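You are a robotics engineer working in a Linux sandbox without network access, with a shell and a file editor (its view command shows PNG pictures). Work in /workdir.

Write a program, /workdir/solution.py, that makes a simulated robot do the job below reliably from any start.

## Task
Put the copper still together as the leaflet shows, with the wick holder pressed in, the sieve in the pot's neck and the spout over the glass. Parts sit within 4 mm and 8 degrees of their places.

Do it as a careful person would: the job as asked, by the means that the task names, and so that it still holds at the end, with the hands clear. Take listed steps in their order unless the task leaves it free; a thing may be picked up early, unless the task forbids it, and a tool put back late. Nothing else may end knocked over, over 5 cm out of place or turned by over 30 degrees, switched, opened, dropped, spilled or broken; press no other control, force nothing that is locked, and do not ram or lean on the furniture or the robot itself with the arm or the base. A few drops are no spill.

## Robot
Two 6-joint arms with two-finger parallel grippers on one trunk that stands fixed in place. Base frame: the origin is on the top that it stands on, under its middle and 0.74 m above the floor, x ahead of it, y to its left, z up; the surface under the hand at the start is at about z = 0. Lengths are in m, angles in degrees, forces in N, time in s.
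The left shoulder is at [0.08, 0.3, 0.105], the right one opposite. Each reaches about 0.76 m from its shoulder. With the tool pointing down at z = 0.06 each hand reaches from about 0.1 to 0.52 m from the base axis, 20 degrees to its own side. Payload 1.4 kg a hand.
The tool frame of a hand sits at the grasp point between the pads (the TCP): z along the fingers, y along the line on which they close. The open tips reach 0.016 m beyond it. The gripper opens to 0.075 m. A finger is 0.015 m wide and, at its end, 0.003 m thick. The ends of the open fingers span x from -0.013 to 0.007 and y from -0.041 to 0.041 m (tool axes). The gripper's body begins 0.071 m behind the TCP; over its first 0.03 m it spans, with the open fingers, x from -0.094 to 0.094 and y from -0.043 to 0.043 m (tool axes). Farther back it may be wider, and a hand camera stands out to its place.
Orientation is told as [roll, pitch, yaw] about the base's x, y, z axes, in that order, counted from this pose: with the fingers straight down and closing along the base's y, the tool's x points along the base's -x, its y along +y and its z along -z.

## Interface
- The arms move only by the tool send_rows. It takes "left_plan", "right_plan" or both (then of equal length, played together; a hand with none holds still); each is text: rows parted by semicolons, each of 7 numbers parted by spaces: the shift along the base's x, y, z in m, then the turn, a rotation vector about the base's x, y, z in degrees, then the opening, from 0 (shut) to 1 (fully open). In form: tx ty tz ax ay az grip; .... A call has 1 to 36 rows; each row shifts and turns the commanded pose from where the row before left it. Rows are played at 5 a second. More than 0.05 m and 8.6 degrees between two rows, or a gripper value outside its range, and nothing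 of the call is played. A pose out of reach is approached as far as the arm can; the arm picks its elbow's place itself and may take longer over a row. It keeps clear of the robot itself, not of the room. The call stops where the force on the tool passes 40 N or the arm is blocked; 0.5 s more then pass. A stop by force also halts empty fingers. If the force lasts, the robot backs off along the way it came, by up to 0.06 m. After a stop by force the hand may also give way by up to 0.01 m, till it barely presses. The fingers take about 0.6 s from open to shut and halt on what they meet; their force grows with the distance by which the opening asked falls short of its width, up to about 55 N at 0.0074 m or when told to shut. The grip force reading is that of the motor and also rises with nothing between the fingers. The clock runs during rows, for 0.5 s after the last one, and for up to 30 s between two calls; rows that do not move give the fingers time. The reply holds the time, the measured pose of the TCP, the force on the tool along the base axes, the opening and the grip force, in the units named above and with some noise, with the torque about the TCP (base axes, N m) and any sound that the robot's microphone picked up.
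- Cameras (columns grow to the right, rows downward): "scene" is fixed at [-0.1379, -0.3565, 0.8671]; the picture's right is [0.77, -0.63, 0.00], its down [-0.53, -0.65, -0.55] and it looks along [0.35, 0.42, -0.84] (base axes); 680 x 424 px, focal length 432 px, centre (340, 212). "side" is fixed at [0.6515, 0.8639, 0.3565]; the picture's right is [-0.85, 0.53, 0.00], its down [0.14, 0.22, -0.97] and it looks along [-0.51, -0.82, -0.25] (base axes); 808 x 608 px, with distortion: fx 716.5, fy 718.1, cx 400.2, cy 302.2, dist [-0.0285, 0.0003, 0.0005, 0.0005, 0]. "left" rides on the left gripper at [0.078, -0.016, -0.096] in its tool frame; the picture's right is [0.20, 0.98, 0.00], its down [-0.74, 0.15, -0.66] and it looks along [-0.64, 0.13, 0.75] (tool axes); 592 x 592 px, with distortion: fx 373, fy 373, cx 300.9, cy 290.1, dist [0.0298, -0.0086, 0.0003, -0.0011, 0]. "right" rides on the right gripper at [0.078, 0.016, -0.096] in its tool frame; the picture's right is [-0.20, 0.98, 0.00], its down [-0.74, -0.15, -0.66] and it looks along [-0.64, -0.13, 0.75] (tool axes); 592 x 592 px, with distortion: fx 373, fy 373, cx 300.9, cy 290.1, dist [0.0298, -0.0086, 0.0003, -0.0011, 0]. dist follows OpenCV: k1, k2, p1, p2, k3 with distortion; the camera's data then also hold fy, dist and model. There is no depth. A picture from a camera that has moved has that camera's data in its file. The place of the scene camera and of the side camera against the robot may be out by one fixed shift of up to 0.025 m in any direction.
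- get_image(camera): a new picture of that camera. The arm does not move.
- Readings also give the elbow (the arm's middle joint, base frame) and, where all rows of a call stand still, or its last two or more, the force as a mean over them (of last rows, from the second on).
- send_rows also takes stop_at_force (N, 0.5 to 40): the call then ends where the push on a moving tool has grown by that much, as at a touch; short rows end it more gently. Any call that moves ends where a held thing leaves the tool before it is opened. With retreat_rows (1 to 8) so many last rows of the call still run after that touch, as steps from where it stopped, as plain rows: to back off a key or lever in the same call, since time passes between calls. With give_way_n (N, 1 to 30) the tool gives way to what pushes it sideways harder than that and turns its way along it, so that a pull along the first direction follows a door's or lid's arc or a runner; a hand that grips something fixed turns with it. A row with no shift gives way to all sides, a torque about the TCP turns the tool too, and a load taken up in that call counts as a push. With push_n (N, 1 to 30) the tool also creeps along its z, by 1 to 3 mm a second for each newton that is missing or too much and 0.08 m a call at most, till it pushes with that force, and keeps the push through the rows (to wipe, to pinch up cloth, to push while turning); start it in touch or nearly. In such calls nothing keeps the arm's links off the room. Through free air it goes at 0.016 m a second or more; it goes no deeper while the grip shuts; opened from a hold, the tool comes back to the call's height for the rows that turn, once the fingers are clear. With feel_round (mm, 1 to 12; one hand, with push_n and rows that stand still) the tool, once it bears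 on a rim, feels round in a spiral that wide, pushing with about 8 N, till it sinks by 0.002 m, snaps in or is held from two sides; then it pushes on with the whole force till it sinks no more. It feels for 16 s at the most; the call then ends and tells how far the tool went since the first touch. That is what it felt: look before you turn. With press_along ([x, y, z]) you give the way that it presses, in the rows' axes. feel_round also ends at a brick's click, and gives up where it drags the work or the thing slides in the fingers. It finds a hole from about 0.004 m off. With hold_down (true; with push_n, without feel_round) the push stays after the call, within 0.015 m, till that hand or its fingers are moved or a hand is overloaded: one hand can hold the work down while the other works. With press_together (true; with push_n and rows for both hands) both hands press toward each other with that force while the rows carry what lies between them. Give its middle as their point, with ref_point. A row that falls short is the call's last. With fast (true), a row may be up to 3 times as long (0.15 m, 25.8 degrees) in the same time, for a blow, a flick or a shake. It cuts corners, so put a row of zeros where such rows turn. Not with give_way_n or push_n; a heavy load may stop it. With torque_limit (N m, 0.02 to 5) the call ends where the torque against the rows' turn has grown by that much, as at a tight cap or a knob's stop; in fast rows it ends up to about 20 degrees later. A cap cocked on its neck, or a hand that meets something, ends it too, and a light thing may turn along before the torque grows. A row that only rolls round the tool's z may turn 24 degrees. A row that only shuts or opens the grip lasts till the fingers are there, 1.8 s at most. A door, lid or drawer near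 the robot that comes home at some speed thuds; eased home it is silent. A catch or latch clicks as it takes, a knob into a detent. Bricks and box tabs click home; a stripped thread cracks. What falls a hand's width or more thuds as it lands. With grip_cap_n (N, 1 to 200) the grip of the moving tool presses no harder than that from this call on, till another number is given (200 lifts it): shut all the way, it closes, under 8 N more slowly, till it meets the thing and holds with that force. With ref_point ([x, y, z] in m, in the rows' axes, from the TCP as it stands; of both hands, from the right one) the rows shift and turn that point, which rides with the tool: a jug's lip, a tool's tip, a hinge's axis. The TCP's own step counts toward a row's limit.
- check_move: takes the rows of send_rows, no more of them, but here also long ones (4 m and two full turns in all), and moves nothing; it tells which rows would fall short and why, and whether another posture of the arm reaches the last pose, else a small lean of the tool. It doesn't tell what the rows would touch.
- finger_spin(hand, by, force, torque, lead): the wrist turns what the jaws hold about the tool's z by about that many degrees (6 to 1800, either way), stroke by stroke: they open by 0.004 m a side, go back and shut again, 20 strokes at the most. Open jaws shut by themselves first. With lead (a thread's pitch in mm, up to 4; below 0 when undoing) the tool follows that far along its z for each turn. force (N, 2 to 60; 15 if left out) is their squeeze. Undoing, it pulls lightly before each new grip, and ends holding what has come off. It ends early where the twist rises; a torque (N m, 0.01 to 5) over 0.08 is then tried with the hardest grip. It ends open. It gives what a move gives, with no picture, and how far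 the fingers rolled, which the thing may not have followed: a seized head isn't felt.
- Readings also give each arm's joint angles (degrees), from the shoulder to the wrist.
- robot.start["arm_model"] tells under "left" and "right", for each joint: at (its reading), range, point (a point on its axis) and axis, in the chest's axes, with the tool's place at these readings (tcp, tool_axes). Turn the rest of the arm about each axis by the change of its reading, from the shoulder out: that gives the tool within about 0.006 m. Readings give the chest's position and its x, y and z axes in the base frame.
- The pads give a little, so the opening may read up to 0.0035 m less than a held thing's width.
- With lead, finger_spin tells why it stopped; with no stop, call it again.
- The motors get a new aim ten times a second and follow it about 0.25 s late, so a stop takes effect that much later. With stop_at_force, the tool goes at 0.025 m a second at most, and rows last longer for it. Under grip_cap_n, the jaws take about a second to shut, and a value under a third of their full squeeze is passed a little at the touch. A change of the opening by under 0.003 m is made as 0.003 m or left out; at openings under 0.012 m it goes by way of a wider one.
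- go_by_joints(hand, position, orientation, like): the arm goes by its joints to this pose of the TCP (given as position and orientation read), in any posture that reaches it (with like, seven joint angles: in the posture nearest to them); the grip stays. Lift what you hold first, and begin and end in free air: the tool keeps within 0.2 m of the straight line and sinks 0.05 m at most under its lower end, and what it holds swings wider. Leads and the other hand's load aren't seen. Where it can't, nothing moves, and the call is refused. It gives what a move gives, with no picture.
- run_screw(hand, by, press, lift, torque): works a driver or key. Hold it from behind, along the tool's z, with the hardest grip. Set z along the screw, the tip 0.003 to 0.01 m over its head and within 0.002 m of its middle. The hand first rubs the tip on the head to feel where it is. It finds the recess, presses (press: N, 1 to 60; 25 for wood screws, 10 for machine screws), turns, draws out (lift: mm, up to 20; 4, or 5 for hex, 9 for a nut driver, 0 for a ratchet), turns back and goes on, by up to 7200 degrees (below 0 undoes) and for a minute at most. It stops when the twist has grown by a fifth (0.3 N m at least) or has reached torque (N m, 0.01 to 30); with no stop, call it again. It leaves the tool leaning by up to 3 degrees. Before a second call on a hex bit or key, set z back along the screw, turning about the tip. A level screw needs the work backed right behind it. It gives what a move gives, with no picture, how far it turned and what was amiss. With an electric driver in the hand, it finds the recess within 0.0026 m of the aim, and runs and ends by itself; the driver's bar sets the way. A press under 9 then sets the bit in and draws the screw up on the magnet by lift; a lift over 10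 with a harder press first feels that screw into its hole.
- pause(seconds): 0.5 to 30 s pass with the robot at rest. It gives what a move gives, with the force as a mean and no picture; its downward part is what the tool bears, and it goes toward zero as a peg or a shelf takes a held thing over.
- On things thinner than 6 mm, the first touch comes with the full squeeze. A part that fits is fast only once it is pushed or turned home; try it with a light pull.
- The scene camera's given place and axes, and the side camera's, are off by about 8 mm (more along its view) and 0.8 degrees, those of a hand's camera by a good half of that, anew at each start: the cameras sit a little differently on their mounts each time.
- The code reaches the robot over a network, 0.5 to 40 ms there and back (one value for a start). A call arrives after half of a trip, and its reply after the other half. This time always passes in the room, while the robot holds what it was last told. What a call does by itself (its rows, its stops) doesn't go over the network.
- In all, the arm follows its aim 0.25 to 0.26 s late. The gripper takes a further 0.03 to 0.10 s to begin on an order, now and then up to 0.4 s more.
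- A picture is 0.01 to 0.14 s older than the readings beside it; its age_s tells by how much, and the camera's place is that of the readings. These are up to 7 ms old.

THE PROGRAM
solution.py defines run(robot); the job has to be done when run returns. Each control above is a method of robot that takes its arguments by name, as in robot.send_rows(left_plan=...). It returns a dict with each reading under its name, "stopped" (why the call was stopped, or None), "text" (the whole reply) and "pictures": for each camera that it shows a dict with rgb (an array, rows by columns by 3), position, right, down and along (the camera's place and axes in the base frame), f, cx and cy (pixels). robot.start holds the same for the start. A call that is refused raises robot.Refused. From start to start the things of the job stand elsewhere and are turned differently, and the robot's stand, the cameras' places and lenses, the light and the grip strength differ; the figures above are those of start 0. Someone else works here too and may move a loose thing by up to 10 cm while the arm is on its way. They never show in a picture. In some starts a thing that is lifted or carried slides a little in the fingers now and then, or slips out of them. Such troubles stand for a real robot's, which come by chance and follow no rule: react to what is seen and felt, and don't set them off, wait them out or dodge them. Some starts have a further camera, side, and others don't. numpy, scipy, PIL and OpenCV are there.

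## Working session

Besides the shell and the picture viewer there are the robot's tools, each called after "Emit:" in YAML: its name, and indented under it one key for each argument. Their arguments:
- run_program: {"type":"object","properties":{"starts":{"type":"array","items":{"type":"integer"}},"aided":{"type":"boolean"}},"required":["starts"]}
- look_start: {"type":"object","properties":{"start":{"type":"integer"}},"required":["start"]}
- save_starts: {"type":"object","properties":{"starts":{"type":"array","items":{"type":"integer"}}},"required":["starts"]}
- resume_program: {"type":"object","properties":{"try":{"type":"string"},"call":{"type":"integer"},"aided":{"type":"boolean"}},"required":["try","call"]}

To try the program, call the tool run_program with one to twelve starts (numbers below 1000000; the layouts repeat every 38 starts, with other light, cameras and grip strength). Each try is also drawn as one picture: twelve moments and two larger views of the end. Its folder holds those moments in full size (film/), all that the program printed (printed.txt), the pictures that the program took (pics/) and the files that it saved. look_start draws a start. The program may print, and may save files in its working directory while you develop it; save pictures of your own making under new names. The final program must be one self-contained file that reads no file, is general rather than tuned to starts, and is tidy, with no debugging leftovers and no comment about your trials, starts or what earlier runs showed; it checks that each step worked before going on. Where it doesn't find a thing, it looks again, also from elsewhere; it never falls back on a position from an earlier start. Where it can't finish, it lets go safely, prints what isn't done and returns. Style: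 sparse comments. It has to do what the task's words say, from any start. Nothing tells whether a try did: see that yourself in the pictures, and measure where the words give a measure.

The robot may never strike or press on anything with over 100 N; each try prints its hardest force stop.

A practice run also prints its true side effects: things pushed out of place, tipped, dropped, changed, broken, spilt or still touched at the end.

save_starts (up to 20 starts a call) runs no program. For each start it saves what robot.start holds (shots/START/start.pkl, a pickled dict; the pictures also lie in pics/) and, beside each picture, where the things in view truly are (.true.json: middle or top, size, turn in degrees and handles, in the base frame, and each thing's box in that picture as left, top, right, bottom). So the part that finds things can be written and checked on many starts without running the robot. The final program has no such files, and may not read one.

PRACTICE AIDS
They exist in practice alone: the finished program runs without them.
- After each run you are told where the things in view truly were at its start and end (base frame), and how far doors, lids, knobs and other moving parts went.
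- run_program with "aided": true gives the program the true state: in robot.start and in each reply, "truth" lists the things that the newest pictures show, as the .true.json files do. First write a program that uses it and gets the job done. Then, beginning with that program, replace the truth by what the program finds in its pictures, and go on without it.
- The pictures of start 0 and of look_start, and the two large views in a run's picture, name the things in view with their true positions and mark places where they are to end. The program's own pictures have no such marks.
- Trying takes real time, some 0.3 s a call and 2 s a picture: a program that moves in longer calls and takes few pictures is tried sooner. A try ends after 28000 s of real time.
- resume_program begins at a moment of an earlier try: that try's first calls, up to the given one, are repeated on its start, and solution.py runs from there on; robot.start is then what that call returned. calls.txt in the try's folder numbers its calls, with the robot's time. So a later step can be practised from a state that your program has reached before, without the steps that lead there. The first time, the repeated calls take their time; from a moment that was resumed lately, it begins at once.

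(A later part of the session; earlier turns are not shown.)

```bash
cd /workdir; cat src/g_sight.py
```

```text
from f_net import *


# ---------------------------------------------------------------- fitting the models to a picture

ROWS = 448
NUMBER = {name: k for k, name in enumerate(SHAPES)}
OWNED = (OWNER[:, None] == np.arange(len(SHAPES))).astype(np.float32)
TURNS = {'board': 36, 'trivet': 24, 'pail': 18, 'pipe': 24}
TILTS = {'burner': (0, 90, 137, 180), 'wick': (90, 0, 62, 137), 'trivet': (0, 68, 180), 'pot': (0, 80, 118, 180),
         'sieve': (0, 113), 'column': (0, 90, 180), 'dome': (0, 70, 108), 'glass': (0, 90, 180), 'pail': (0, 90, 180),
         'coil': (90,), 'pipe': (0, 94), 'thermometer': (0, 57, 90, 180)}
ROLLS = {'trivet': (-30,), 'pail': (60, 120, 180, 240, 300), 'pipe': (87.3, -87.3)}
SPOUT, STAND = LABELS.index('pail spout'), [LABELS.index('board rim'), LABELS.index('board stand')]
STANDING = np.array([0.02, 0.02, 0.1 * MM, 0.002, 0.002, 0.2])
LYING = np.array([0.02, 0.02, 2 * MM, 0.2, 0.2, 0.2])
ANYHOW = np.array([0.02, 0.02, 0.02, 0.3, 0.3, 0.3])
Outline = namedtuple('Outline', 'body points along channels')
Match = namedtuple('Match', 'score worst area shown spout', defaults=(0, 0, 0, 0, 0))
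Find = namedtuple('Find', 'match pose doubt')
Probes = namedtuple('Probes', 'chance rays shares openness depth')


def sample(im, p, *channel):
    """Bilinear values of a picture at the points p (column, row)."""
    x, y = np.clip(p[..., 0], 0, im.shape[1] - 1.001), np.clip(p[..., 1], 0, im.shape[0] - 1.001)
    i, j = y.astype(int), x.astype(int)
    u, v = x - j, y - i
    return ((im[(i, j, *channel)] * (1 - u) + im[(i, j + 1, *channel)] * u) * (1 - v)
            + (im[(i + 1, j, *channel)] * (1 - u) + im[(i + 1, j + 1, *channel)] * u) * v)


def edgels(rgb):
    """Sub-pixel edge points: place, normal and contrast."""
    im = cv2.GaussianBlur(np.sqrt(rgb.astype(np.float32) / 255), (0, 0), 0.9)
    im = im @ np.array([[0.4, 1.3, 0.6], [0.5, -1.3, 0.6], [0.2, 0, -1.2]], np.float32)
    gx, gy = cv2.Scharr(im, -1, 1, 0, scale=1 / 32), cv2.Scharr(im, -1, 0, 1, scale=1 / 32)
    xx, yy, xy = ((a * b) @ np.ones(3, np.float32) for a, b in ((gx, gx), (gy, gy), (gx, gy)))
    size = np.sqrt((xx + yy + np.hypot(xx - yy, 2 * xy)) / 2)
    size[:4], size[-4:], size[:, :4], size[:, -4:] = 0, 0, 0, 0
    floor = max(0.005, 2.2 * float(np.median(size[::3, ::3])))
    y, x = np.nonzero(size > floor)
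    angle = np.arctan2(2 * xy[y, x], xx[y, x] - yy[y, x]) / 2
    n, p, mid = np.c_[np.cos(angle), np.sin(angle)], np.c_[x, y].astype(np.float32), size[y, x]
    step = n / abs(n).max(1, keepdims=True)
    a, b = sample(size, p - step), sample(size, p + step)
    ok = (mid > a) & (mid >= b) & (np.minimum(a, b) > 0)
    a, b, mid = np.log(a[ok]), np.log(b[ok]), np.log(mid[ok])
    return p[ok] + step[ok] * (0.5 * (a - b) / (a + b - 2 * mid - 1e-9))[:, None], n[ok], np.exp(mid) / floor


def doubled(n):
    return np.c_[n[:, 0] ** 2 - n[:, 1] ** 2, 2 * n[:, 0] * n[:, 1]]


def twists(frames):
    """Motions (shift at the origin, turn) per unit of each error, from frames at no error and at 1e-6 of each."""
    step = offset(frames[:1], frames[1:]) / 1e-6
    return np.c_[step[:, :3] + np.cross(frames[0, :3, 3], step[:, 3:]), step[:, 3:]].T


def attitudes(name, tilts):
    return [spin(1, angle * DEG) @ spin(2, roll * DEG) for angle in tilts
            for roll in (ROLLS.get(name, (0,)) if angle % 180 else (0,))]


def stencils(pixels):
    """For each set of pixels, the cells that it fills in a coarse grid laid over it."""
    low, high = pixels.min(1, keepdims=True), pixels.max(1, keepdims=True)
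    cells = ((pixels - (low + high) / 2) / (high - low).max(2, keepdims=True) * 11.9 + 6).astype(int) @ [12, 1]
    filled = np.zeros((len(pixels), 144), bool)
    filled[np.arange(len(pixels))[:, None], cells] = True
    return filled


def bulk(name):
    """The middle and the radius of what the thing is recognised by."""
    return (np.array([0.13, 0, 0.055]), 0.05) if name == 'board' else (SHAPES[name].centre, SHAPES[name].radius)


def lowest(name, T):
    skin = SHAPES[name].skin
    return (T[..., 2, :3] @ skin[:, :3].T - skin[:, 3]).min(-1) + T[..., 2, 3]


class Sight:
    """A picture from a hand camera, and the means to bring the world into line with it."""

    def __init__(self, world, arm, shot, seated=()):
        self.world, self.arm, self.seated, self.rng = world, arm, seated, np.random.default_rng(0)
        self.focal, self.middle = shot['f'], np.array([shot['cx'], shot['cy']])
        K = np.array([[shot['f'], 0, shot['cx']], [0, shot.get('fy', shot['f']), shot['cy']], [0, 0, 1]])
        ideal = np.array([[shot['f'], 0, shot['cx']], [0, shot['f'], shot['cy']], [0, 0, 1]])
        self.size = np.array([shot['rgb'].shape[1], ROWS])
        maps = cv2.initUndistortRectifyMap(K, np.array(shot.get('dist', [0.0] * 5)), None, ideal, self.size, cv2.CV_32F)
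        self.rgb = cv2.remap(shot['rgb'], *maps, cv2.INTER_LINEAR, borderMode=cv2.BORDER_REPLICATE)
        self.aim()
        chance = self.weigh(segment(self.rgb, layers()))
        self.labels = chance.argmax(-1)
        self.chance = np.dstack([chance, chance @ OWNED, 0 * chance[..., 0]])
        self.edges = edgels(self.rgb)

    def weigh(self, chance):
        """A well known part hardly shows up elsewhere: what is taken for it there is rather the part that is expected."""
        world = self.world
        odds = np.ones((len(SHAPES) + 1, *chance.shape[:2]), np.float32)
        expected = 0 * odds
        for name in PARTS:
            if world.proof.get(name, 0) > 0.55 and not world.holder(name):
                odds[NUMBER[name]] = 0.01 if name in self.seated else 0.15
            if name in world.poses and self.in_view(name):
                pixels = self.project(apply(world.where(name), SHAPES[name].balls[:, :3]))
                hull, doubt = cv2.convexHull((pixels / 2).astype(np.int32)), self.doubt(name)
                for mask, margin in ((odds, min(20 + 3 * doubt, 200)), (expected, min(8 + 2 * doubt, 30))):
                    cv2.fillConvexPoly(mask[NUMBER[name]], hull, 1)
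                    cv2.polylines(mask[NUMBER[name]], [hull], True, 1, int(margin))
        kept, heirs = chance * odds.transpose(1, 2, 0)[..., OWNER], np.sqrt(chance) * expected.transpose(1, 2, 0)[..., OWNER]
        chance = kept + heirs * (1 - kept.sum(-1, keepdims=True)) / (heirs.sum(-1, keepdims=True) + 1e-12)
        return np.maximum(chance, 0) / chance.sum(-1, keepdims=True)

    def aim(self):
        self.tool = self.arm.tool()
        self.camera = self.tool @ self.arm.lens()
        self.eye = self.camera[:3, 3]

    def rays(self, pixels):
        return unit(np.c_[(pixels - self.middle) / self.focal, np.ones(len(pixels))]) @ self.camera[:3, :3].T

    def project(self, points):
        v = (points - self.eye) @ self.camera[:3, :3]
        return v[..., :2] / np.maximum(v[..., 2:], 0.01) * self.focal + self.middle

    def inside(self, pixels):
        return ((pixels > 4) & (pixels < self.size - 5)).all(1)

    def frame(self, body):
        return self.world.where(body) if body in SHAPES else fingers(self.tool, self.arm.gap)[body]

    def outlines(self, bodies):
        """The visible edge points of things (by name) and fingers (0, 1), and the net's channels on either side."""
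        parts = []
        for k, body in enumerate(bodies):
            T = self.frame(body)
            eye = apply(inv(T), self.eye)
            for solid in SHAPES.get(body, FINGER).solids[:None if body in SHAPES else 2]:
                spacing = max(norm(solid.centre - eye) - 0.7 * solid.radius, 0.08) * 3 / self.focal
                points, along, out = solid.edges(eye, spacing)
                parts.append(np.c_[apply(T, points), along @ T[:3, :3].T, out @ T[:3, :3].T, np.full(len(points), k)])
        if not parts:
            return []
        parts = np.concatenate(parts)
        parts = parts[self.inside(self.project(parts[:, :3])) & (parts[:, 2] > -MM)]
        to = parts[:, :3] + 0.06 * MM * parts[:, 6:9] - self.eye
        parts = parts[(self.world.cast(self.eye, unit(to))[0] > norm(to) - 0.2 * MM)
                      & ~self.world.behind_robot(self.arm, self.eye, unit(to), norm(to))]
        pixels, normals = self.place(parts[:, :3], parts[:, 3:6])
        sides = self.world.cast(self.eye, self.rays(np.r_[pixels - 1.2 * normals, pixels + 1.2 * normals]))[1].reshape(2, -1).T
        found = []
        for k, body in enumerate(bodies):
            mine, back = parts[:, 9] == k, inv(self.frame(body))
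            if body in SHAPES:
                own, whole = OWNER[sides[mine]] == NUMBER[body], len(LABELS) + NUMBER[body]
            else:
                own, whole = sides[mine] == 1, 1
            channels = np.where(own.all(1, keepdims=True), sides[mine], np.where(own, whole, -1))
            if mine.sum() > 5:
                found.append(Outline(body, apply(back, parts[mine, :3]), parts[mine, 3:6] @ back[:3, :3].T, channels))
        return found

    def place(self, points, along):
        pixels = self.project(points)
        return pixels, unit(self.project(points + 1e-5 * along) - pixels)[:, ::-1] * [-1, 1]

    def to_labels(self, pixels, normals, channels, reach):
        """How far along each normal the net's labels change as the model's do, and how clearly."""
        steps = np.arange(-8, 9) * reach / 6
        p = (pixels[:, None] + steps[:, None] * normals[:, None] - 0.5) / 2
        f = sample(self.chance, p, channels[:, :1]) - sample(self.chance, p, channels[:, 1:])
        fall, at = np.maximum(f[:, :-1] - f[:, 1:], 0), (steps[1:] + steps[:-1]) / 2
        smooth = fall[:, :-2] + 1.5 * fall[:, 1:-1] + fall[:, 2:]
        peak = 1 + (smooth * np.exp(-(at[1:-1] / reach) ** 2)).argmax(1)
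        fall *= abs(np.arange(16) - peak[:, None]) <= max(1, 16 / reach)
        height = fall.sum(1)
        return fall @ at / (height + 1e-9), np.minimum(height, 1) ** 2

    def to_edges(self, pixels, normals, sigma):
        """The same for the edges in the picture, each of which goes to its nearest model point."""
        p, n, contrast = self.edges
        scale = 2 * (sigma + 1)
        far, to = cKDTree(np.c_[pixels, scale * doubled(normals)]).query(
            np.c_[p, scale * doubled(n)], distance_upper_bound=2.5 * sigma + 2)
        ok = np.isfinite(far)
        to = to[ok]
        miss = dot(p[ok] - pixels[to], normals[to])
        weight = np.minimum(contrast[ok] / 4, 1) * np.exp(-0.5 * (miss / sigma) ** 2 - (1 - dot(n[ok], normals[to]) ** 2) / 0.05)
        total = np.bincount(to, weight, len(pixels))
        return np.bincount(to, weight * miss, len(pixels)) / (total + 1e-9), np.minimum(total / 3, 1)

    def motions(self, bodies):
        """For each body, how it moves against the camera with each number of the world's state."""
        world, found, tools = self.world, {}, {}
        for arm in {self.arm, *filter(None, map(world.holder, bodies))}:
            errors = arm.error + 1e-6 * np.eye(25, 24, -1)
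            frames, tools[arm] = arm.tool(error=errors), np.zeros((6, len(world.cov)))
            tools[arm][:, world.slots[arm.hand]] = twists(frames)
            if arm is self.arm:
                camera = np.zeros((6, len(world.cov)))
                camera[:, world.slots[arm.hand]] = twists(frames @ arm.lens(errors))
        for body in bodies:
            arm = world.holder(body) if body in SHAPES else self.arm
            found[body] = (tools[arm] if arm else 0) - camera
            if body in SHAPES:
                frames = nudge(world.poses[body], 1e-6 * np.eye(7, 6, -1))
                found[body][:, world.slots[body]] = twists(arm.tool() @ frames if arm else frames)
        return found

    def rates(self, points, normals):
        """How far each point's image moves along its normal with each component of a motion."""
        v = (points - self.eye) @ self.camera[:3, :3]
        g = self.focal / v[:, 2:] * np.c_[normals, -dot(normals, v[:, :2]) / v[:, 2]] @ self.camera[:3, :3].T
        return np.c_[g, np.cross(points, g)]

    def doubt(self, name):
        """The standard deviation of the thing's place in the picture, in pixels."""
        rows = self.rates(np.tile(self.world.centre(name), (2, 1)), np.eye(2)) @ self.motions([name])[name]
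        return np.sqrt(np.trace(rows @ self.world.cov @ rows.T))

    def misfit(self, middle):
        """The covariance of the false motion that faults of a model make up, chiefly along the line of sight."""
        shifts = np.c_[np.r_[0.15 * MM * np.eye(3), [0.015 * (middle - self.eye)]], np.zeros((4, 3))]
        modes = np.r_[shifts, 0.1 * DEG * np.c_[np.cross(middle, np.eye(3)), np.eye(3)]]
        return modes.T @ modes

    def fit(self, bodies, rounds, cov, before=None):
        """Moves the world's state to suit the picture. A round is a reach for the labels and a sigma for the edges."""
        world = self.world
        before, x = before or (world.state(), np.zeros(len(cov)))
        motions, H = self.motions(bodies), 0 * cov
        for reach, sigma in rounds:
            outlines = self.outlines(bodies)
            for _ in range(3 if outlines else 0):
                frames = [self.frame(o.body) for o in outlines]
                points = np.concatenate([apply(T, o.points) for T, o in zip(frames, outlines)])
                pixels, normals = self.place(points, np.concatenate([o.along @ T[:3, :3].T for T, o in zip(frames, outlines)]))
                channels = np.concatenate([o.channels for o in outlines])
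                weight, pull = np.zeros((2, len(points)))
                some = channels[:, 0] != channels[:, 1]
                miss, clear = self.to_labels(pixels[some], normals[some], channels[some], reach)
                weight[some] = clear / (1 + (miss / (0.6 * reach - 1.3)) ** 2) ** 2 * min(0.1, 0.5 / reach)
                pull[some] = weight[some] * miss
                if sigma:
                    miss, clear = self.to_edges(pixels, normals, sigma)
                    weight, pull = weight + 0.18 * clear / sigma ** 2, pull + 0.18 * clear / sigma ** 2 * miss
                near = 1 / (1 + (0.2 * MM * self.focal / norm(points - self.eye)) ** 2)
                rates, H, g, first = self.rates(points, normals), 0 * cov, 0 * x, 0
                for o in outlines:
                    rows = slice(first, first := first + len(o.points))
                    share = {0: 0.3, 1: 0.3, 'leaflet': 0.3, 'board': 2}.get(o.body, 1) / (1 + len(o.points) / 300) * near[rows]
                    h = rates[rows].T * share * weight[rows] @ rates[rows]
                    cap = motions[o.body].T @ np.linalg.inv(np.eye(6) + h @ self.misfit(points[rows].mean(0)) * (sigma > 0))
                    H, g = H + cap @ h @ motions[o.body], g + cap @ (share * pull[rows] @ rates[rows])
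                x = np.linalg.solve(np.eye(len(x)) + cov @ H, cov @ (g + H @ x))
                world.restore(before, x)
                self.aim()
        return (before, x), H

    # ------------------------------------------------------------ how well a pose suits the picture
< truncated lines 268-308 >
        low, high, inside = self.extent(name, T)
        if (high < 0).any() or (low > self.size).any() or (apply(T, SHAPES[name].centre) - self.eye) @ self.camera[:3, 2] < 0.02:
            return Match(worst=1)
        match = self.match(name, T, self.probes(name, low, high))[0]
        return match._replace(shown=match.shown * inside)

    def level(self, rays, height):
        return self.eye + rays * np.minimum((height - self.eye[2]) / np.minimum(rays[..., 2:], -1e-3), 2)

    def blob(self, name):
        """The pixels of the largest patch that the net takes for the thing, or for the board's stand."""
        mask = (self.chance[..., STAND if name == 'board' else [len(LABELS) + NUMBER[name]]].sum(-1) > 0.5).astype(np.uint8)
        if name not in self.world.last_seen:
            spots = self.level(self.rays(2.0 * np.c_[columns, rows]), bulk(name)[0][2])
            mask[rows, columns] = self.world.on_table(spots, 0.3 if name in FIXTURES else 0.1)
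        if mask.sum() < 14:
            return None
        patches = cv2.connectedComponents(cv2.dilate(mask, np.ones((3 + int(mask.sum() ** 0.5 / 2),) * 2, np.uint8)))[1] * mask
        pixels = 2 * np.argwhere(patches == 1 + np.bincount(patches.ravel())[1:].argmax())[:, ::-1] + 0.5
        return pixels if len(pixels) >= 14 else None

    def resting(self, name, tilts):
        """The attitudes with these tilts, at all headings."""
        if name == 'leaflet':
            yield from spin(2, heading(self.world.where('board')) + np.array([-0.15, 0, 0.15]))
        for R in attitudes(name, tilts) if name != 'leaflet' else ():
            count = TURNS.get(name, 1) if abs(R[2, 2]) > 0.999 else 16
            yield from spin(2, np.arange(count) * 2 * np.pi / count / (3 if name == 'trivet' and count > 16 else 1)) @ R

    def leaning(self, name, pixels):
        """Attitudes of any kind, each unlike the others, whose silhouettes are most like the patch."""
        shape, turns = SHAPES[name], pose(Rotation.random(2500 if name in ROLLS else 500, self.rng).as_matrix())
        points = apply(turns, self.rng.permutation(shape.skin[:, :3])[:500] - shape.centre)
        points += self.level(self.rays(pixels.mean(0)[None])[0], shape.radius / 2)
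        drawn, seen = stencils(self.project(points)), stencils(pixels[None])
        turns = turns[np.argsort(-(drawn & seen).sum(1) / (drawn | seen).sum(1))]
        for _ in range(45):
            yield (best := turns[0])
            turns = turns[dot(turns, best).sum(1) < 3.88] if name in ROLLS else turns[turns[..., 2] @ best[:, 2] < 0.96]

    def guesses(self, name, turns, floor, pixels, probes):
        """Poses under the patch, best first: at rest on a floor of that height, or else as far off as its size tells."""
        sight, found = self.rays(pixels.mean(0)[None])[0], []
        area = probes.shares @ probes.chance[:, len(LABELS) + NUMBER[name]]
        for T in turns:
            T = shift(UP * ((floor or 0) - lowest(name, T))) @ T
            centre = apply(T, bulk(name)[0])
            T = shift((self.level(sight, centre[2]) - centre) * [1, 1, 0]) @ T
            for _ in range({'board': 0, 'leaflet': 5}.get(name, 2)):
                match, (drawn, seen) = self.match(name, T, probes)
                if match.area > 0 and floor is None:
                    T = shift(norm(apply(T, bulk(name)[0]) - self.eye) * (seen * np.sqrt(match.area / area) - drawn)) @ T
                elif match.area > 0:
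                    T = shift((self.level(seen, centre[2]) - self.level(drawn, centre[2])) * [1, 1, 0]) @ T
            found.append((self.match(name, T, probes)[0].score, T))
        found = [T for _, T in sorted(found, key=lambda pair: -pair[0]) if norm(T[:3, 3] - self.eye) < 0.8]
        if name == 'coil':
            return [T @ spin(2, turn) for T in found[:2] for turn in np.arange(3) * 2 * np.pi / 3]
        return found[:3]

    def polish(self, name, T, doubt, probes, modes=None):
        """Fits the thing alone, from T on. It may move by its doubt, or else in the given ways."""
        world, before, cov = self.world, self.world.state(), 0 * self.world.cov
        world.poses[name], cov[world.block(name)] = T, np.diag(doubt ** 2) if modes is None else modes.T @ modes
        low, high, _ = self.extent(name, world.where(name))
        self.fit([name], [(np.clip((high - low).max() / 6, 6, 30), 0), (6, 0)], cov)
        found = Find(self.match(name, world.where(name), probes)[0], world.poses[name], doubt)
        world.restore(before)
        return found

    def locate(self, name, pixels):
        """The pose that suits the patch best. Unlikely ones have to suit it clearly better."""
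        window = (0 * self.size, self.size) if name in FIXTURES else (pixels.min(0), pixels.max(0))
        probes, best, tilts = self.probes(name, *window), Find(Match(), None, None), TILTS.get(name, (0,))
        if name == 'pipe':
            ways = [((0,), 10.5 * MM, 0), (tilts[1:], 0, 0.03)]
        else:
            ways = [(tilts, 0, 0)] if name in ('wick', 'thermometer') else [(tilts[:1], 0, 0), (tilts[1:], 0, 0.03)]
        ways = [(self.resting(name, some), *more) for some, *more in ways]
        if name in self.world.last_seen and name in PARTS:
            ways.append((self.leaning(name, pixels), None, 0.04))
            if name not in self.world.poses and lowest(name, self.world.last_seen[name]) > 15 * MM:
                best = self.polish(name, self.world.last_seen[name], ANYHOW, probes)
        for some, floor, margin in ways:
            if best.match.score > 0.88 - margin:
                break
            found = [self.polish(name, T, ANYHOW if floor is None else rest_doubt(name, T), probes)
                     for T in self.guesses(name, some, floor, pixels, probes)]
            for find in sorted(found, key=lambda find: -find.match.score):
                if find.match.score > best.match.score + margin and lowest(name, find.pose) > -8 * MM:
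                    best = find
                    break
        if name in ('trivet', 'pail') and best.match.score and best.match.worst < 0.5:
            T = max(best.pose @ spin(2, np.arange(0, 120 if name == 'trivet' else 360, 7.5) * DEG),
                    key=lambda T: self.match(name, T, probes)[0].score)
            best = max(best, self.polish(name, T, best.doubt, probes), key=lambda find: find.match.score)
        return best

    def regain(self, name, old):
        """Seeks the load anew between the fingers, in which it may have swung or slid. Returns a better pose, or None."""
        world, down, starts = self.world, -self.tool[2, :3] * [1, 0, 1], [self.world.poses[name]]
        probes = self.probes(name, *(self.extent(name, world.where(name))[:2] if old.score > 0.5 else (0 * self.size, self.size)))
        if old.score <= 0.5:
            starts = [shift(slid * down + PADS) @ spin(1, swung * DEG) @ shift(-PADS) @ starts[0]
                      for swung in range(-90, 91, 15) for slid in (0, 8 * MM, 16 * MM)]
            starts.sort(key=lambda T: -self.match(name, self.tool @ T, probes)[0].score)
        best = max((self.polish(name, T, None, probes, wobble(T, self.tool, 2 if old.score > 0.5 else 5)) for T in starts[:4]),
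                   key=lambda find: find.match.score)
        now = self.match(name, world.where(name), probes)[0].score
        return best.pose if best.match.score > max(now + 0.02 + 0.1 * (1 - now), 0.55) else None

    # ------------------------------------------------------------ taking the picture in

    def in_view(self, name):
        T, shape = self.world.where(name), SHAPES[name]
        v = apply(inv(self.camera) @ T, shape.centre)
        return norm(v) - shape.radius < 0.65 and v[2] > 0.8 * abs(v[:2]).max() - 1.5 * shape.radius

    def rough(self, names, before):
        """Brings the middles of the things onto those of their patches."""
        world, (state, x) = self.world, before
        doubts = {name: self.doubt(name) for name in names}
        names = [name for name in names if doubts[name] > 3 and name != 'leaflet']
        for _ in range(2 if names else 0):
            motions, H, g = self.motions(names), 0 * world.cov, 0 * x
            for name in names:
                T, gate = world.where(name), min(3 * doubts[name], 70)
                low, high, shown = self.extent(name, T)
                if shown < 0.5:
                    continue
                probes = self.probes(name, low - gate, high + gate)
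                match, middles = self.match(name, T, probes)
                drawn, seen = self.project(self.eye + np.array(middles))
                area = probes.shares @ probes.chance[:, len(LABELS) + NUMBER[name]]
                if match.area > 60 and 0.45 < area / match.area < 2.2 and norm(seen - drawn) < gate + 8:
                    rows = self.rates(np.tile(world.centre(name), (2, 1)), np.eye(2)) @ motions[name]
                    weight = 1 / (2 + np.sqrt(area) * (0.05 + 0.3 * abs(np.log(area / match.area)))) ** 2
                    H, g = H + weight * rows.T @ rows, g + weight * (seen - drawn) @ rows
            x = np.linalg.solve(np.eye(len(x)) + world.cov @ H, world.cov @ (g + H @ x))
            world.restore(state, x)
            self.aim()
        return (state, x), max([doubts[name] for name in names], default=0)

    def knocked(self, name, old):
        """A pose near the known one that suits the picture far better, or None."""
        if old.score > 0.5 or old.area < 800 or old.shown < 0.6:
            return None
        T = self.world.where(name)
        found = self.polish(name, T, ANYHOW, self.probes(name, *self.extent(name, T)[:2]))
        return found if found.match.score > max(0.68, old.score + 0.25) else None

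    def to_spout(self, old):
        """The pail turned so that its spout lies where the net sees one, or None."""
        turned = self.world.where('pail') @ spin(2, np.arange(0, 360, 5) * DEG)
        pixels = self.project(apply(turned[::6], SHAPES['pail'].balls[:, :3])).reshape(-1, 2)
        probes = self.probes('pail', pixels.min(0), pixels.max(0))
        match, T = max(((self.match('pail', T, probes)[0], T) for T in turned), key=lambda pair: pair[0].spout)
        return Find(match, T, rest_doubt('pail', T)) if match.spout > 25 + 3 * old.spout else None

    def better(self, name, old):
        """A pose that suits the picture clearly better than the known one, or None."""
        if name in self.seated:
            return self.knocked(name, old)
        if name == 'pail' and old.score > 0.6 and (found := self.to_spout(old)):
            return found
        world, pixels, (centre, radius) = self.world, self.blob(name), bulk(name)
        if pixels is None or (old.score > 0.2 and len(pixels) < 70) or (name == 'leaflet' and 'board' not in world.poses):
            return None
        spot = self.level(self.rays(pixels.mean(0)[None])[0], centre[2])
        if 0.25 < np.sqrt(4 * len(pixels)) * norm(spot - self.eye) / self.focal / radius < 2.4:
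            world.clues[name] = spot
        elif name not in world.last_seen or len(pixels) < 70:
            return None
        if name in PARTS and not self.inside(np.r_[pixels - 1, pixels + 1]).all() and old.score > 0.2:
            return None
        match, T, _ = found = self.locate(name, pixels)
        if match.score < max(0.6, old.score + 0.06) or match.shown < 0.35 or not self.framed(name, T):
            return None
        if name in world.poses and proof(match) < world.proof[name]:
            if proof(match) < 0.5 or (old.shown < 0.5 and norm(apply(T, SHAPES[name].centre) - world.centre(name)) > 0.14):
                return None
        return found

    def framed(self, name, T):
        """Whether the picture holds enough of the thing to tell its pose."""
        if name == 'leaflet':
            corners = SHAPES[name].solids[0].corners
            corners = apply(T, corners[corners[:, 2] == 0] + 0.02 * UP)
            return (self.inside(self.project(corners)) & unhidden(self.world, self.arm, self.eye, corners, [name])).any()
        return self.extent(name, T)[2] > 0.7

    def absorb(self, search=SHAPES):
        """Updates the world from the picture, seeking these things anew if need be. Returns how each thing matches."""
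        world = self.world
        world.loosen(self.arm.hand, ARM_DOUBT * np.repeat([0.01, 0.25], [18, 6]))
        names = [name for name in world.poses if self.in_view(name)]
        hand, before = [] if self.arm.load else [0, 1], (world.state(), np.zeros(len(world.cov)))
        if world.cov.diagonal()[world.slots[self.arm.hand][6]] > (2 * MM) ** 2:
            before, _ = self.fit(hand, [(40, 0), (20, 0), (8, 0)], world.cov, before)
        before, doubt = self.rough(names, before)
        before, _ = self.fit(names + hand, [(30, 0), (16, 0), (7, 0)][-1 - (doubt > 5) - (doubt > 15):], world.cov, before)
        matches, rounds = {name: self.check(name) for name in names}, [(6, 2), (4, 1.2)]
        for name in search:
            old, slot = matches.get(name, Match()), world.slots[name]
            if name == self.arm.load and old.score < 0.9 and (T := self.regain(name, old)) is not None:
                before[1][slot] = step = offset(before[0][1][name], T)
                world.shake(name, np.r_[[2 * step], wobble(T, self.tool, apart(T, before[0][1][name]) / (5 * MM))])
                world.poses[name] = T
            elif not world.holder(name) and (old.score < 0.75 or old.worst < 0.35) and (found := self.better(name, old)):
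                world.put(name, found.pose, found.doubt * [10, 10, 1, 1, 1, 1])
                world.spout_seen &= name != 'pail'
                before[0][1][name], before[1][slot], rounds = found.pose, 0, [(14, 0), (7, 0), *rounds[-2:]]
                if name == 'board':
                    before, _ = self.fit([name, *hand], [(40, 0), (25, 0)], world.cov, before)
            else:
                continue
            matches[name] = self.check(name)
        names = [name for name, match in matches.items() if match.score > 0.45]
        _, H = self.fit(names + hand, rounds, world.cov, before)
        cov = np.linalg.solve(np.eye(len(H)) + world.cov @ H, world.cov)
        world.cov = (cov + cov.T) / 2
        for name in names:
            matches[name] = self.check(name)
            world.proof[name] = max(world.proof[name], proof(matches[name]))
            world.spout_seen |= matches[name].spout > 25
            world.loosen(name, [0.08 * MM, 0.08 * MM, 0, 0, 0, 0.0003])
        return matches


def proof(match):
    return match.score * min(1, np.sqrt(match.area / 600), match.shown / 0.7)


def rest_doubt(name, T):
    if name == 'leaflet':
        return np.array([0.03, 0.03, 2 * MM, 0.01, 0.01, 0.2])
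    if name == 'pipe' and T[2, 2] > 0.9:
        return np.array([0.02, 0.02, 0.5 * MM, 0.015, 0.015, 0.2])
    return STANDING if abs(T[2, 2]) > 0.999 else LYING
```

```bash
cd /workdir; sed -n 266,310p src/g_sight.py; cat src/e_motion.py
```

```text
    # ------------------------------------------------------------ how well a pose suits the picture

    def probes(self, name, low, high):
        """Some of the net's pixels in a window, and how far each is open to the thing."""
        pad = 0.2 * (high - low).max() + 6
        (left, top), (right, bottom) = np.clip([low - pad, high + pad], 0, self.size - 1).astype(int) // 2
        labels = self.labels[top:bottom + 1, left:right + 1]
        strata = np.where(OWNER[labels] == NUMBER[name], labels, 0)
        cells, shares = [], []
        for stratum in np.unique(strata):
            every = np.argwhere(strata == stratum)
            cells.append(every[self.rng.permutation(len(every))[:120 if stratum else 450]] + [top, left])
            shares.append(np.full(len(cells[-1]), 4 * len(every) / len(cells[-1])))
        cells, shares = np.concatenate(cells), np.concatenate(shares)
        rays, chance = self.rays(2 * cells[:, ::-1] + 0.5), self.chance[cells[:, 0], cells[:, 1]]
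        depth = self.world.cast(self.eye, rays, [name])[0]
        unknown = [len(LABELS) + NUMBER[other] for other in SHAPES if other not in self.world.poses and other != name]
        hidden = np.maximum(chance[:, [1, *unknown]].sum(1), self.world.behind_robot(self.arm, self.eye, rays, np.minimum(depth, 0.6)))
        openness = 1 - 0.9 * hidden * (1 - chance[:, len(LABELS) + NUMBER[name]])
        return Probes(chance, rays, shares * openness, openness, depth)

    def match(self, name, T, probes):
        """The overlap of the thing at T with the net's labels, and the way from its middle to theirs."""
        chance, rays, shares, openness, depth = probes
        t, kind = SHAPES[name].cast(T, self.eye, rays)
        kinds = np.flatnonzero(OWNER == NUMBER[name])
        drawn = (kind[:, None] == kinds) & (t < depth + 2 * MM)[:, None]
        drawn, seen = np.c_[drawn, drawn.any(1)], chance[:, [*kinds, len(LABELS) + NUMBER[name]]]
        both, either = shares @ (drawn * seen), shares @ np.maximum(drawn, seen) + 1e-6
        weights = np.sqrt(either) * np.r_[np.ones(len(kinds)), len(kinds)]
        middles = [unit((shares * mask[:, -1]) @ rays) for mask in (drawn, seen)]
        score, area = weights @ (both / either) / weights.sum(), shares @ drawn[:, -1]
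        shown, spout = area / (shares / openness @ np.isfinite(t) + 1), (both * both / either)[:-1] @ (kinds == SPOUT)
        return Match(score, ((both + 25) / (either + 25)).min(), area, shown, spout), middles

    def extent(self, name, T):
        balls = SHAPES[name].balls[:, :3]
        pixels = self.project(apply(T, balls))
        return pixels.min(0), pixels.max(0), self.inside(pixels).mean()

    def check(self, name):
        T = self.world.where(name)
        low, high, inside = self.extent(name, T)
        if (high < 0).any() or (low > self.size).any() or (apply(T, SHAPES[name].centre) - self.eye) @ self.camera[:3, 2] < 0.02:
from d_world import *


# ---------------------------------------------------------------- moving

REST = DEG * np.array([0, 10, 70, 60, 0, 0])
BAND, STILL = DEG * np.array([0.25, 0.55, 0.5, 0.5, 0.45, 0.4]), 0.08 * DEG


class Friction:
    """How far each joint's aim has to lead it: a sag, and a dead band in the sense of its travel."""

    def __init__(self):
        self.terms = np.c_[0 * BAND, BAND]
        self.cov = np.tile(np.diag([0.3 * DEG, 0.12 * DEG]) ** 2, (6, 1, 1))

    def lead(self, sense):
        return self.terms[:, 0] + self.terms[:, 1] * sense

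    def reload(self, sag=None):
        """A load was taken up, or put down again."""
        self.cov[1:5, 0, 0] += (0.5 * DEG) ** 2
        if sag is not None:
            self.terms[:, 0] = sag

    def learn(self, lead, step, distance):
        self.cov += np.diag([0.5 * DEG, 0.06 * DEG]) ** 2 * (distance + 0.006)
        h = np.c_[np.ones(6), np.sign(step)]
        spread = (self.cov @ h[..., None])[..., 0]
        gain = spread / (dot(spread, h) + (0.25 * DEG) ** 2)[:, None] * (abs(step) > STILL)[:, None]
        self.terms += gain * (lead - self.lead(np.sign(step)))[:, None]
        self.cov -= gain[:, :, None] * spread[:, None]


def ramp(start, end, pace):
    """Postures from start to end, one for each row, that speed up and slow down."""
    fine = links(np.linspace(start, end, 11))[-1]
    step = offset(fine[:-1], fine[1:])
    effort = 10 * max(norm(step[:, :3]).max() / 0.042, norm(step[:, 3:]).max() / (7.5 * DEG)) / pace
    rising = np.arange(int(np.ceil(effort + 1.34))) + 0.5
    speed = np.minimum(np.minimum(rising, rising[::-1]), 1.5)
    return start + np.cumsum(speed)[:, None] / speed.sum() * (end - start)


class Driver:
    """Sends rows to the robot and keeps the world's arms up to date."""

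    def __init__(self, robot, world):
        self.robot, self.world, self.rng = robot, world, np.random.default_rng(0)
        self.aim = {hand: read_pose(robot.start, hand) for hand in SIDE}
        self.opening = dict.fromkeys(SIDE, 1.0)
        self.friction = {hand: Friction() for hand in SIDE}
        self.read(robot.start)

    def read(self, reply):
        self.reply = reply
        for hand, arm in self.world.arms.items():
            self.world.move(arm, joints(shift(-foot(hand)) @ read_pose(reply, hand)), reply[hand + '_finger_gap'])

    def force(self, arm):
        return np.array(self.reply[arm.hand + '_contact_force'])

    def aimed(self, arm):
        return joints(shift(-foot(arm.hand)) @ self.aim[arm.hand])

    def play(self, arm, postures, gap=None, **options):
        """Plays one row for each posture. Returns why the arm stopped, or None."""
        hand = arm.hand
        if gap is not None:
            self.opening[hand] = float(np.clip(gap / FULL, 0, 1))
        aims = np.r_[[self.aim[hand]], shift(foot(hand)) @ links(np.array(postures))[-1]]
        steps = offset(aims[:-1], aims[1:]) / [1, 1, 1, DEG, DEG, DEG]
        pieces = 1 + np.maximum(norm(steps[:, :3]) / 0.049, norm(steps[:, 3:]) / 8.5).astype(int)
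        steps = np.repeat(steps / pieces[:, None], pieces, 0)
        for first in range(0, len(steps), 36):
            rows = [' '.join(f'{v:.6f}' for v in (*step, self.opening[hand])) for step in steps[first:first + 36]]
            try:
                reply = self.robot.send_rows(**{hand + '_plan': ';'.join(rows)}, **options)
            except self.robot.Refused as refusal:
                self.aim[hand] = aims[0] if first == 0 else read_pose(self.reply, hand)
                return f'refused: {refusal}'
            self.read(reply)
            stopped = reply['stopped'] or ('out of reach' if 'out of reach' in reply['text'] else None)
            if stopped:
                self.aim[hand] = read_pose(reply, hand)
                return stopped
        self.aim[hand] = aims[-1]
        return None

    def glide(self, arm, postures, pace=1.0, free=True, **options):
        """Takes the joints through the postures, allowing for their friction, and learns about it if nothing is touched."""
        friction, origin = self.friction[arm.hand], arm.q
        rows, start, lead = [], origin, self.aimed(arm) - origin
        for end in postures:
            step = end - start
            lead = np.where(abs(step) > STILL, friction.lead(np.sign(step)), lead)
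            rows += list(np.clip(ramp(start, end, pace) + lead, *LIMITS))
            start = end
        stopped = self.play(arm, rows, **options)
        if stopped:
            raise Trouble(f'the {arm.hand} arm was stopped: {stopped}')
        if free:
            friction.learn(rows[-1] - arm.q, step, travel(arm.q, origin))

    def go(self, arm, goal, gap=None):
        path = route(self.world, arm, goal, max(arm.gap, gap or 0), self.rng)
        if path is None and gap and gap < arm.gap - 3 * MM:
            self.grip(arm, gap)
            path = route(self.world, arm, goal, gap, self.rng)
        if path is None:
            raise Trouble(f'no free way for the {arm.hand} arm')
        self.glide(arm, path, 0.6 if arm.load else 0.9, gap=gap)

    def reach(self, arm, T, pace=0.3, **options):
        """Moves the tool in a straight line."""
        step = offset(arm.tool(), T)
        postures = arm.solve(nudge(arm.tool(), np.linspace(0, 1, int(norm(step[:3]) / 0.05) + 2)[1:, None] * step))
        if room(postures).min() < -DEG:
            raise Trouble(f"the place is out of the {arm.hand} arm's reach")
        self.glide(arm, postures, pace, **options)

    def settle(self, arm, T, points, tolerance):
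        """Brings these points of the tool close to where T has them."""
        for k in range(7):
            self.reach(arm, T, 0.12)
            if norm((apply(arm.tool(), points) - apply(T, points)) * [1, 1, 0.6]).max() < tolerance * (1 + k / 8):
                return

    def sink(self, arm, T, left, pace=0.05):
        """Lets the tool down to T, and aims lower while only friction keeps it short. left() is the way still to go."""
        idle = self.force(arm)[2]
        for extra in np.arange(4) * 3 * MM:
            before = left()
            self.reach(arm, shift(-extra * UP) @ T, pace, free=False)
            if left() < 1.5 * MM or self.force(arm)[2] > idle + 6 or (extra and before - left() < 0.8 * MM):
                return

    def grip(self, arm, gap, **options):
        for _ in range(3):
            if not (stopped := self.play(arm, [self.aimed(arm)] * 3, gap, **options)):
                return
        raise Trouble(f'the {arm.hand} hand was stopped: {stopped}')
```

```bash
cd /workdir/dev; cat rv.py; cat cal.py | head -50; ls; tail -3 ../tmp/*.log 2>/dev/null | tail -30
```

```text
"""rv.py RUN pic,pic,... [net|fit|both|redo]: overlays for the pictures of a run"""
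import os,sys; os.environ.setdefault('OPENBLAS_NUM_THREADS','1')
from truth import *
import pickle,glob,mont
COL=np.random.default_rng(1).integers(40,255,(256,3)).astype('u1'); COL[0]=0; COL[1]=(60,60,60); COL[255]=255
def files(d): return [f for f in sorted(glob.glob(d+'/pics/*.png'),key=lambda f:int(f.split('/')[-1].split('_')[0])) if not f.split('/')[-1].startswith('000_') and 'scene' not in f]
def load(d,k,key='after'):
    l=pickle.load(open(d+'/looks/%03d.pkl'%k,'rb')); F=files(d); n=len(glob.glob(d+'/looks/*')); f=F[k-1+max(0,len(F)-n)]
    l['shot']['rgb']=cv2.imread(f)[:,:,::-1].copy(); w=pickle.loads(l[key]); return l,w,Sight(w,w.arms[l['hand']],l['shot'])
def draw(s,scale=1):
    im=cv2.resize(s.rgb[:,:,::-1],None,fx=scale,fy=scale,interpolation=cv2.INTER_CUBIC); w=s.world
    for o in s.outlines([n for n in w.poses if s.in_view(n)]+[0,1]):
        p=(s.project(apply(s.frame(o.body),o.points))+.5)*scale-.5
        for x,y in np.rint(p).astype(int): im[y:y+1+(scale>2),x:x+1+(scale>2)]=(0,255,0)
    return im
def net(s,scale=1): return cv2.resize(COL[s.labels],None,fx=2*scale,fy=2*scale,interpolation=cv2.INTER_NEAREST)
if __name__=='__main__':
    d=glob.glob('/workdir/runs/*'+sys.argv[1])[-1]; mode=sys.argv[3] if len(sys.argv)>3 else 'fit'; ims=[]; tags=[]; zoom=sys.argv[4] if len(sys.argv)>4 else None
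    for k in map(int,sys.argv[2].split(',')):
        l,w,s=load(d,k,'before' if mode=='redo' else 'after'); sc=3 if zoom else 1
        if mode=='redo': print(k,{n:round(m.score,2) for n,m in s.absorb([n for n in SHAPES if n not in l['done']]).items()})
        for im in ([draw(s,sc)] if mode!='net' else [])+([net(s,sc)] if mode in('net','both') else []):
            if zoom:
                c=s.project((w.centre(zoom) if zoom in w.poses else s.tool[:3,3])[None])[0]; h=int(sys.argv[5]) if len(sys.argv)>5 else 74
                im=cv2.getRectSubPix(im,(6*h,int(4.5*h)),tuple(map(float,c*sc)))
            ims.append(im[::-1,::-1].copy()); tags.append(str(k))
    n=len(ims); mont.mont(ims,2 if n<=4 else 3 if n<=9 and mode!='both' else 4,'/workdir/tmp/a.jpg',(592,448) if n<=4 else (444,336),tags)
"""cal.py IN OUT ALPHA: takes the training's class weights out of the last bias"""
from train import *
W=pickle.load(open(sys.argv[1],'rb')); W[-1][-1]-=float(sys.argv[3])*np.log(CW[:NC]); pickle.dump(W,open(sys.argv[2],'wb'))
__pycache__
again.py
ba.py
cal.py
collect.py
data.py
dbg.py
drops.py
dry.py
e.py
e1.py
e2.py
e3.py
e41.py
e42.py
e43.py
e44.py
ed.py
errfit.py
ev.py
ev2.py
evf.py
evv.py
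ex.py
exp1.py
exp2.py
geom.py
hog.py
ins.py
jlabel.py
keep.py
keep2.py
keep3.py
kicks.py
kin.py
klabel.py
label.py
layouts.pkl
lost.py
mont.py
params.json
pmodel.py
probe.py
probe2.py
pv.py
q1.py
q2.py
q3.py
q4.py
q5.py
re2.py
refine.py
replay.py
rv.py
sfm.py
shw.py
sl.py
slips.py
sm.py
still.py
still_old.py
t1.py
t10.py
t11.py
t12.py
t13.py
t14.py
t2.py
t3.py
t4.py
t5.py
t6.py
t7.py
t8.py
t9.py
tfall.py
tpick.py
tplan.py
tq.py
train.py
truth.py
wrap.py
```

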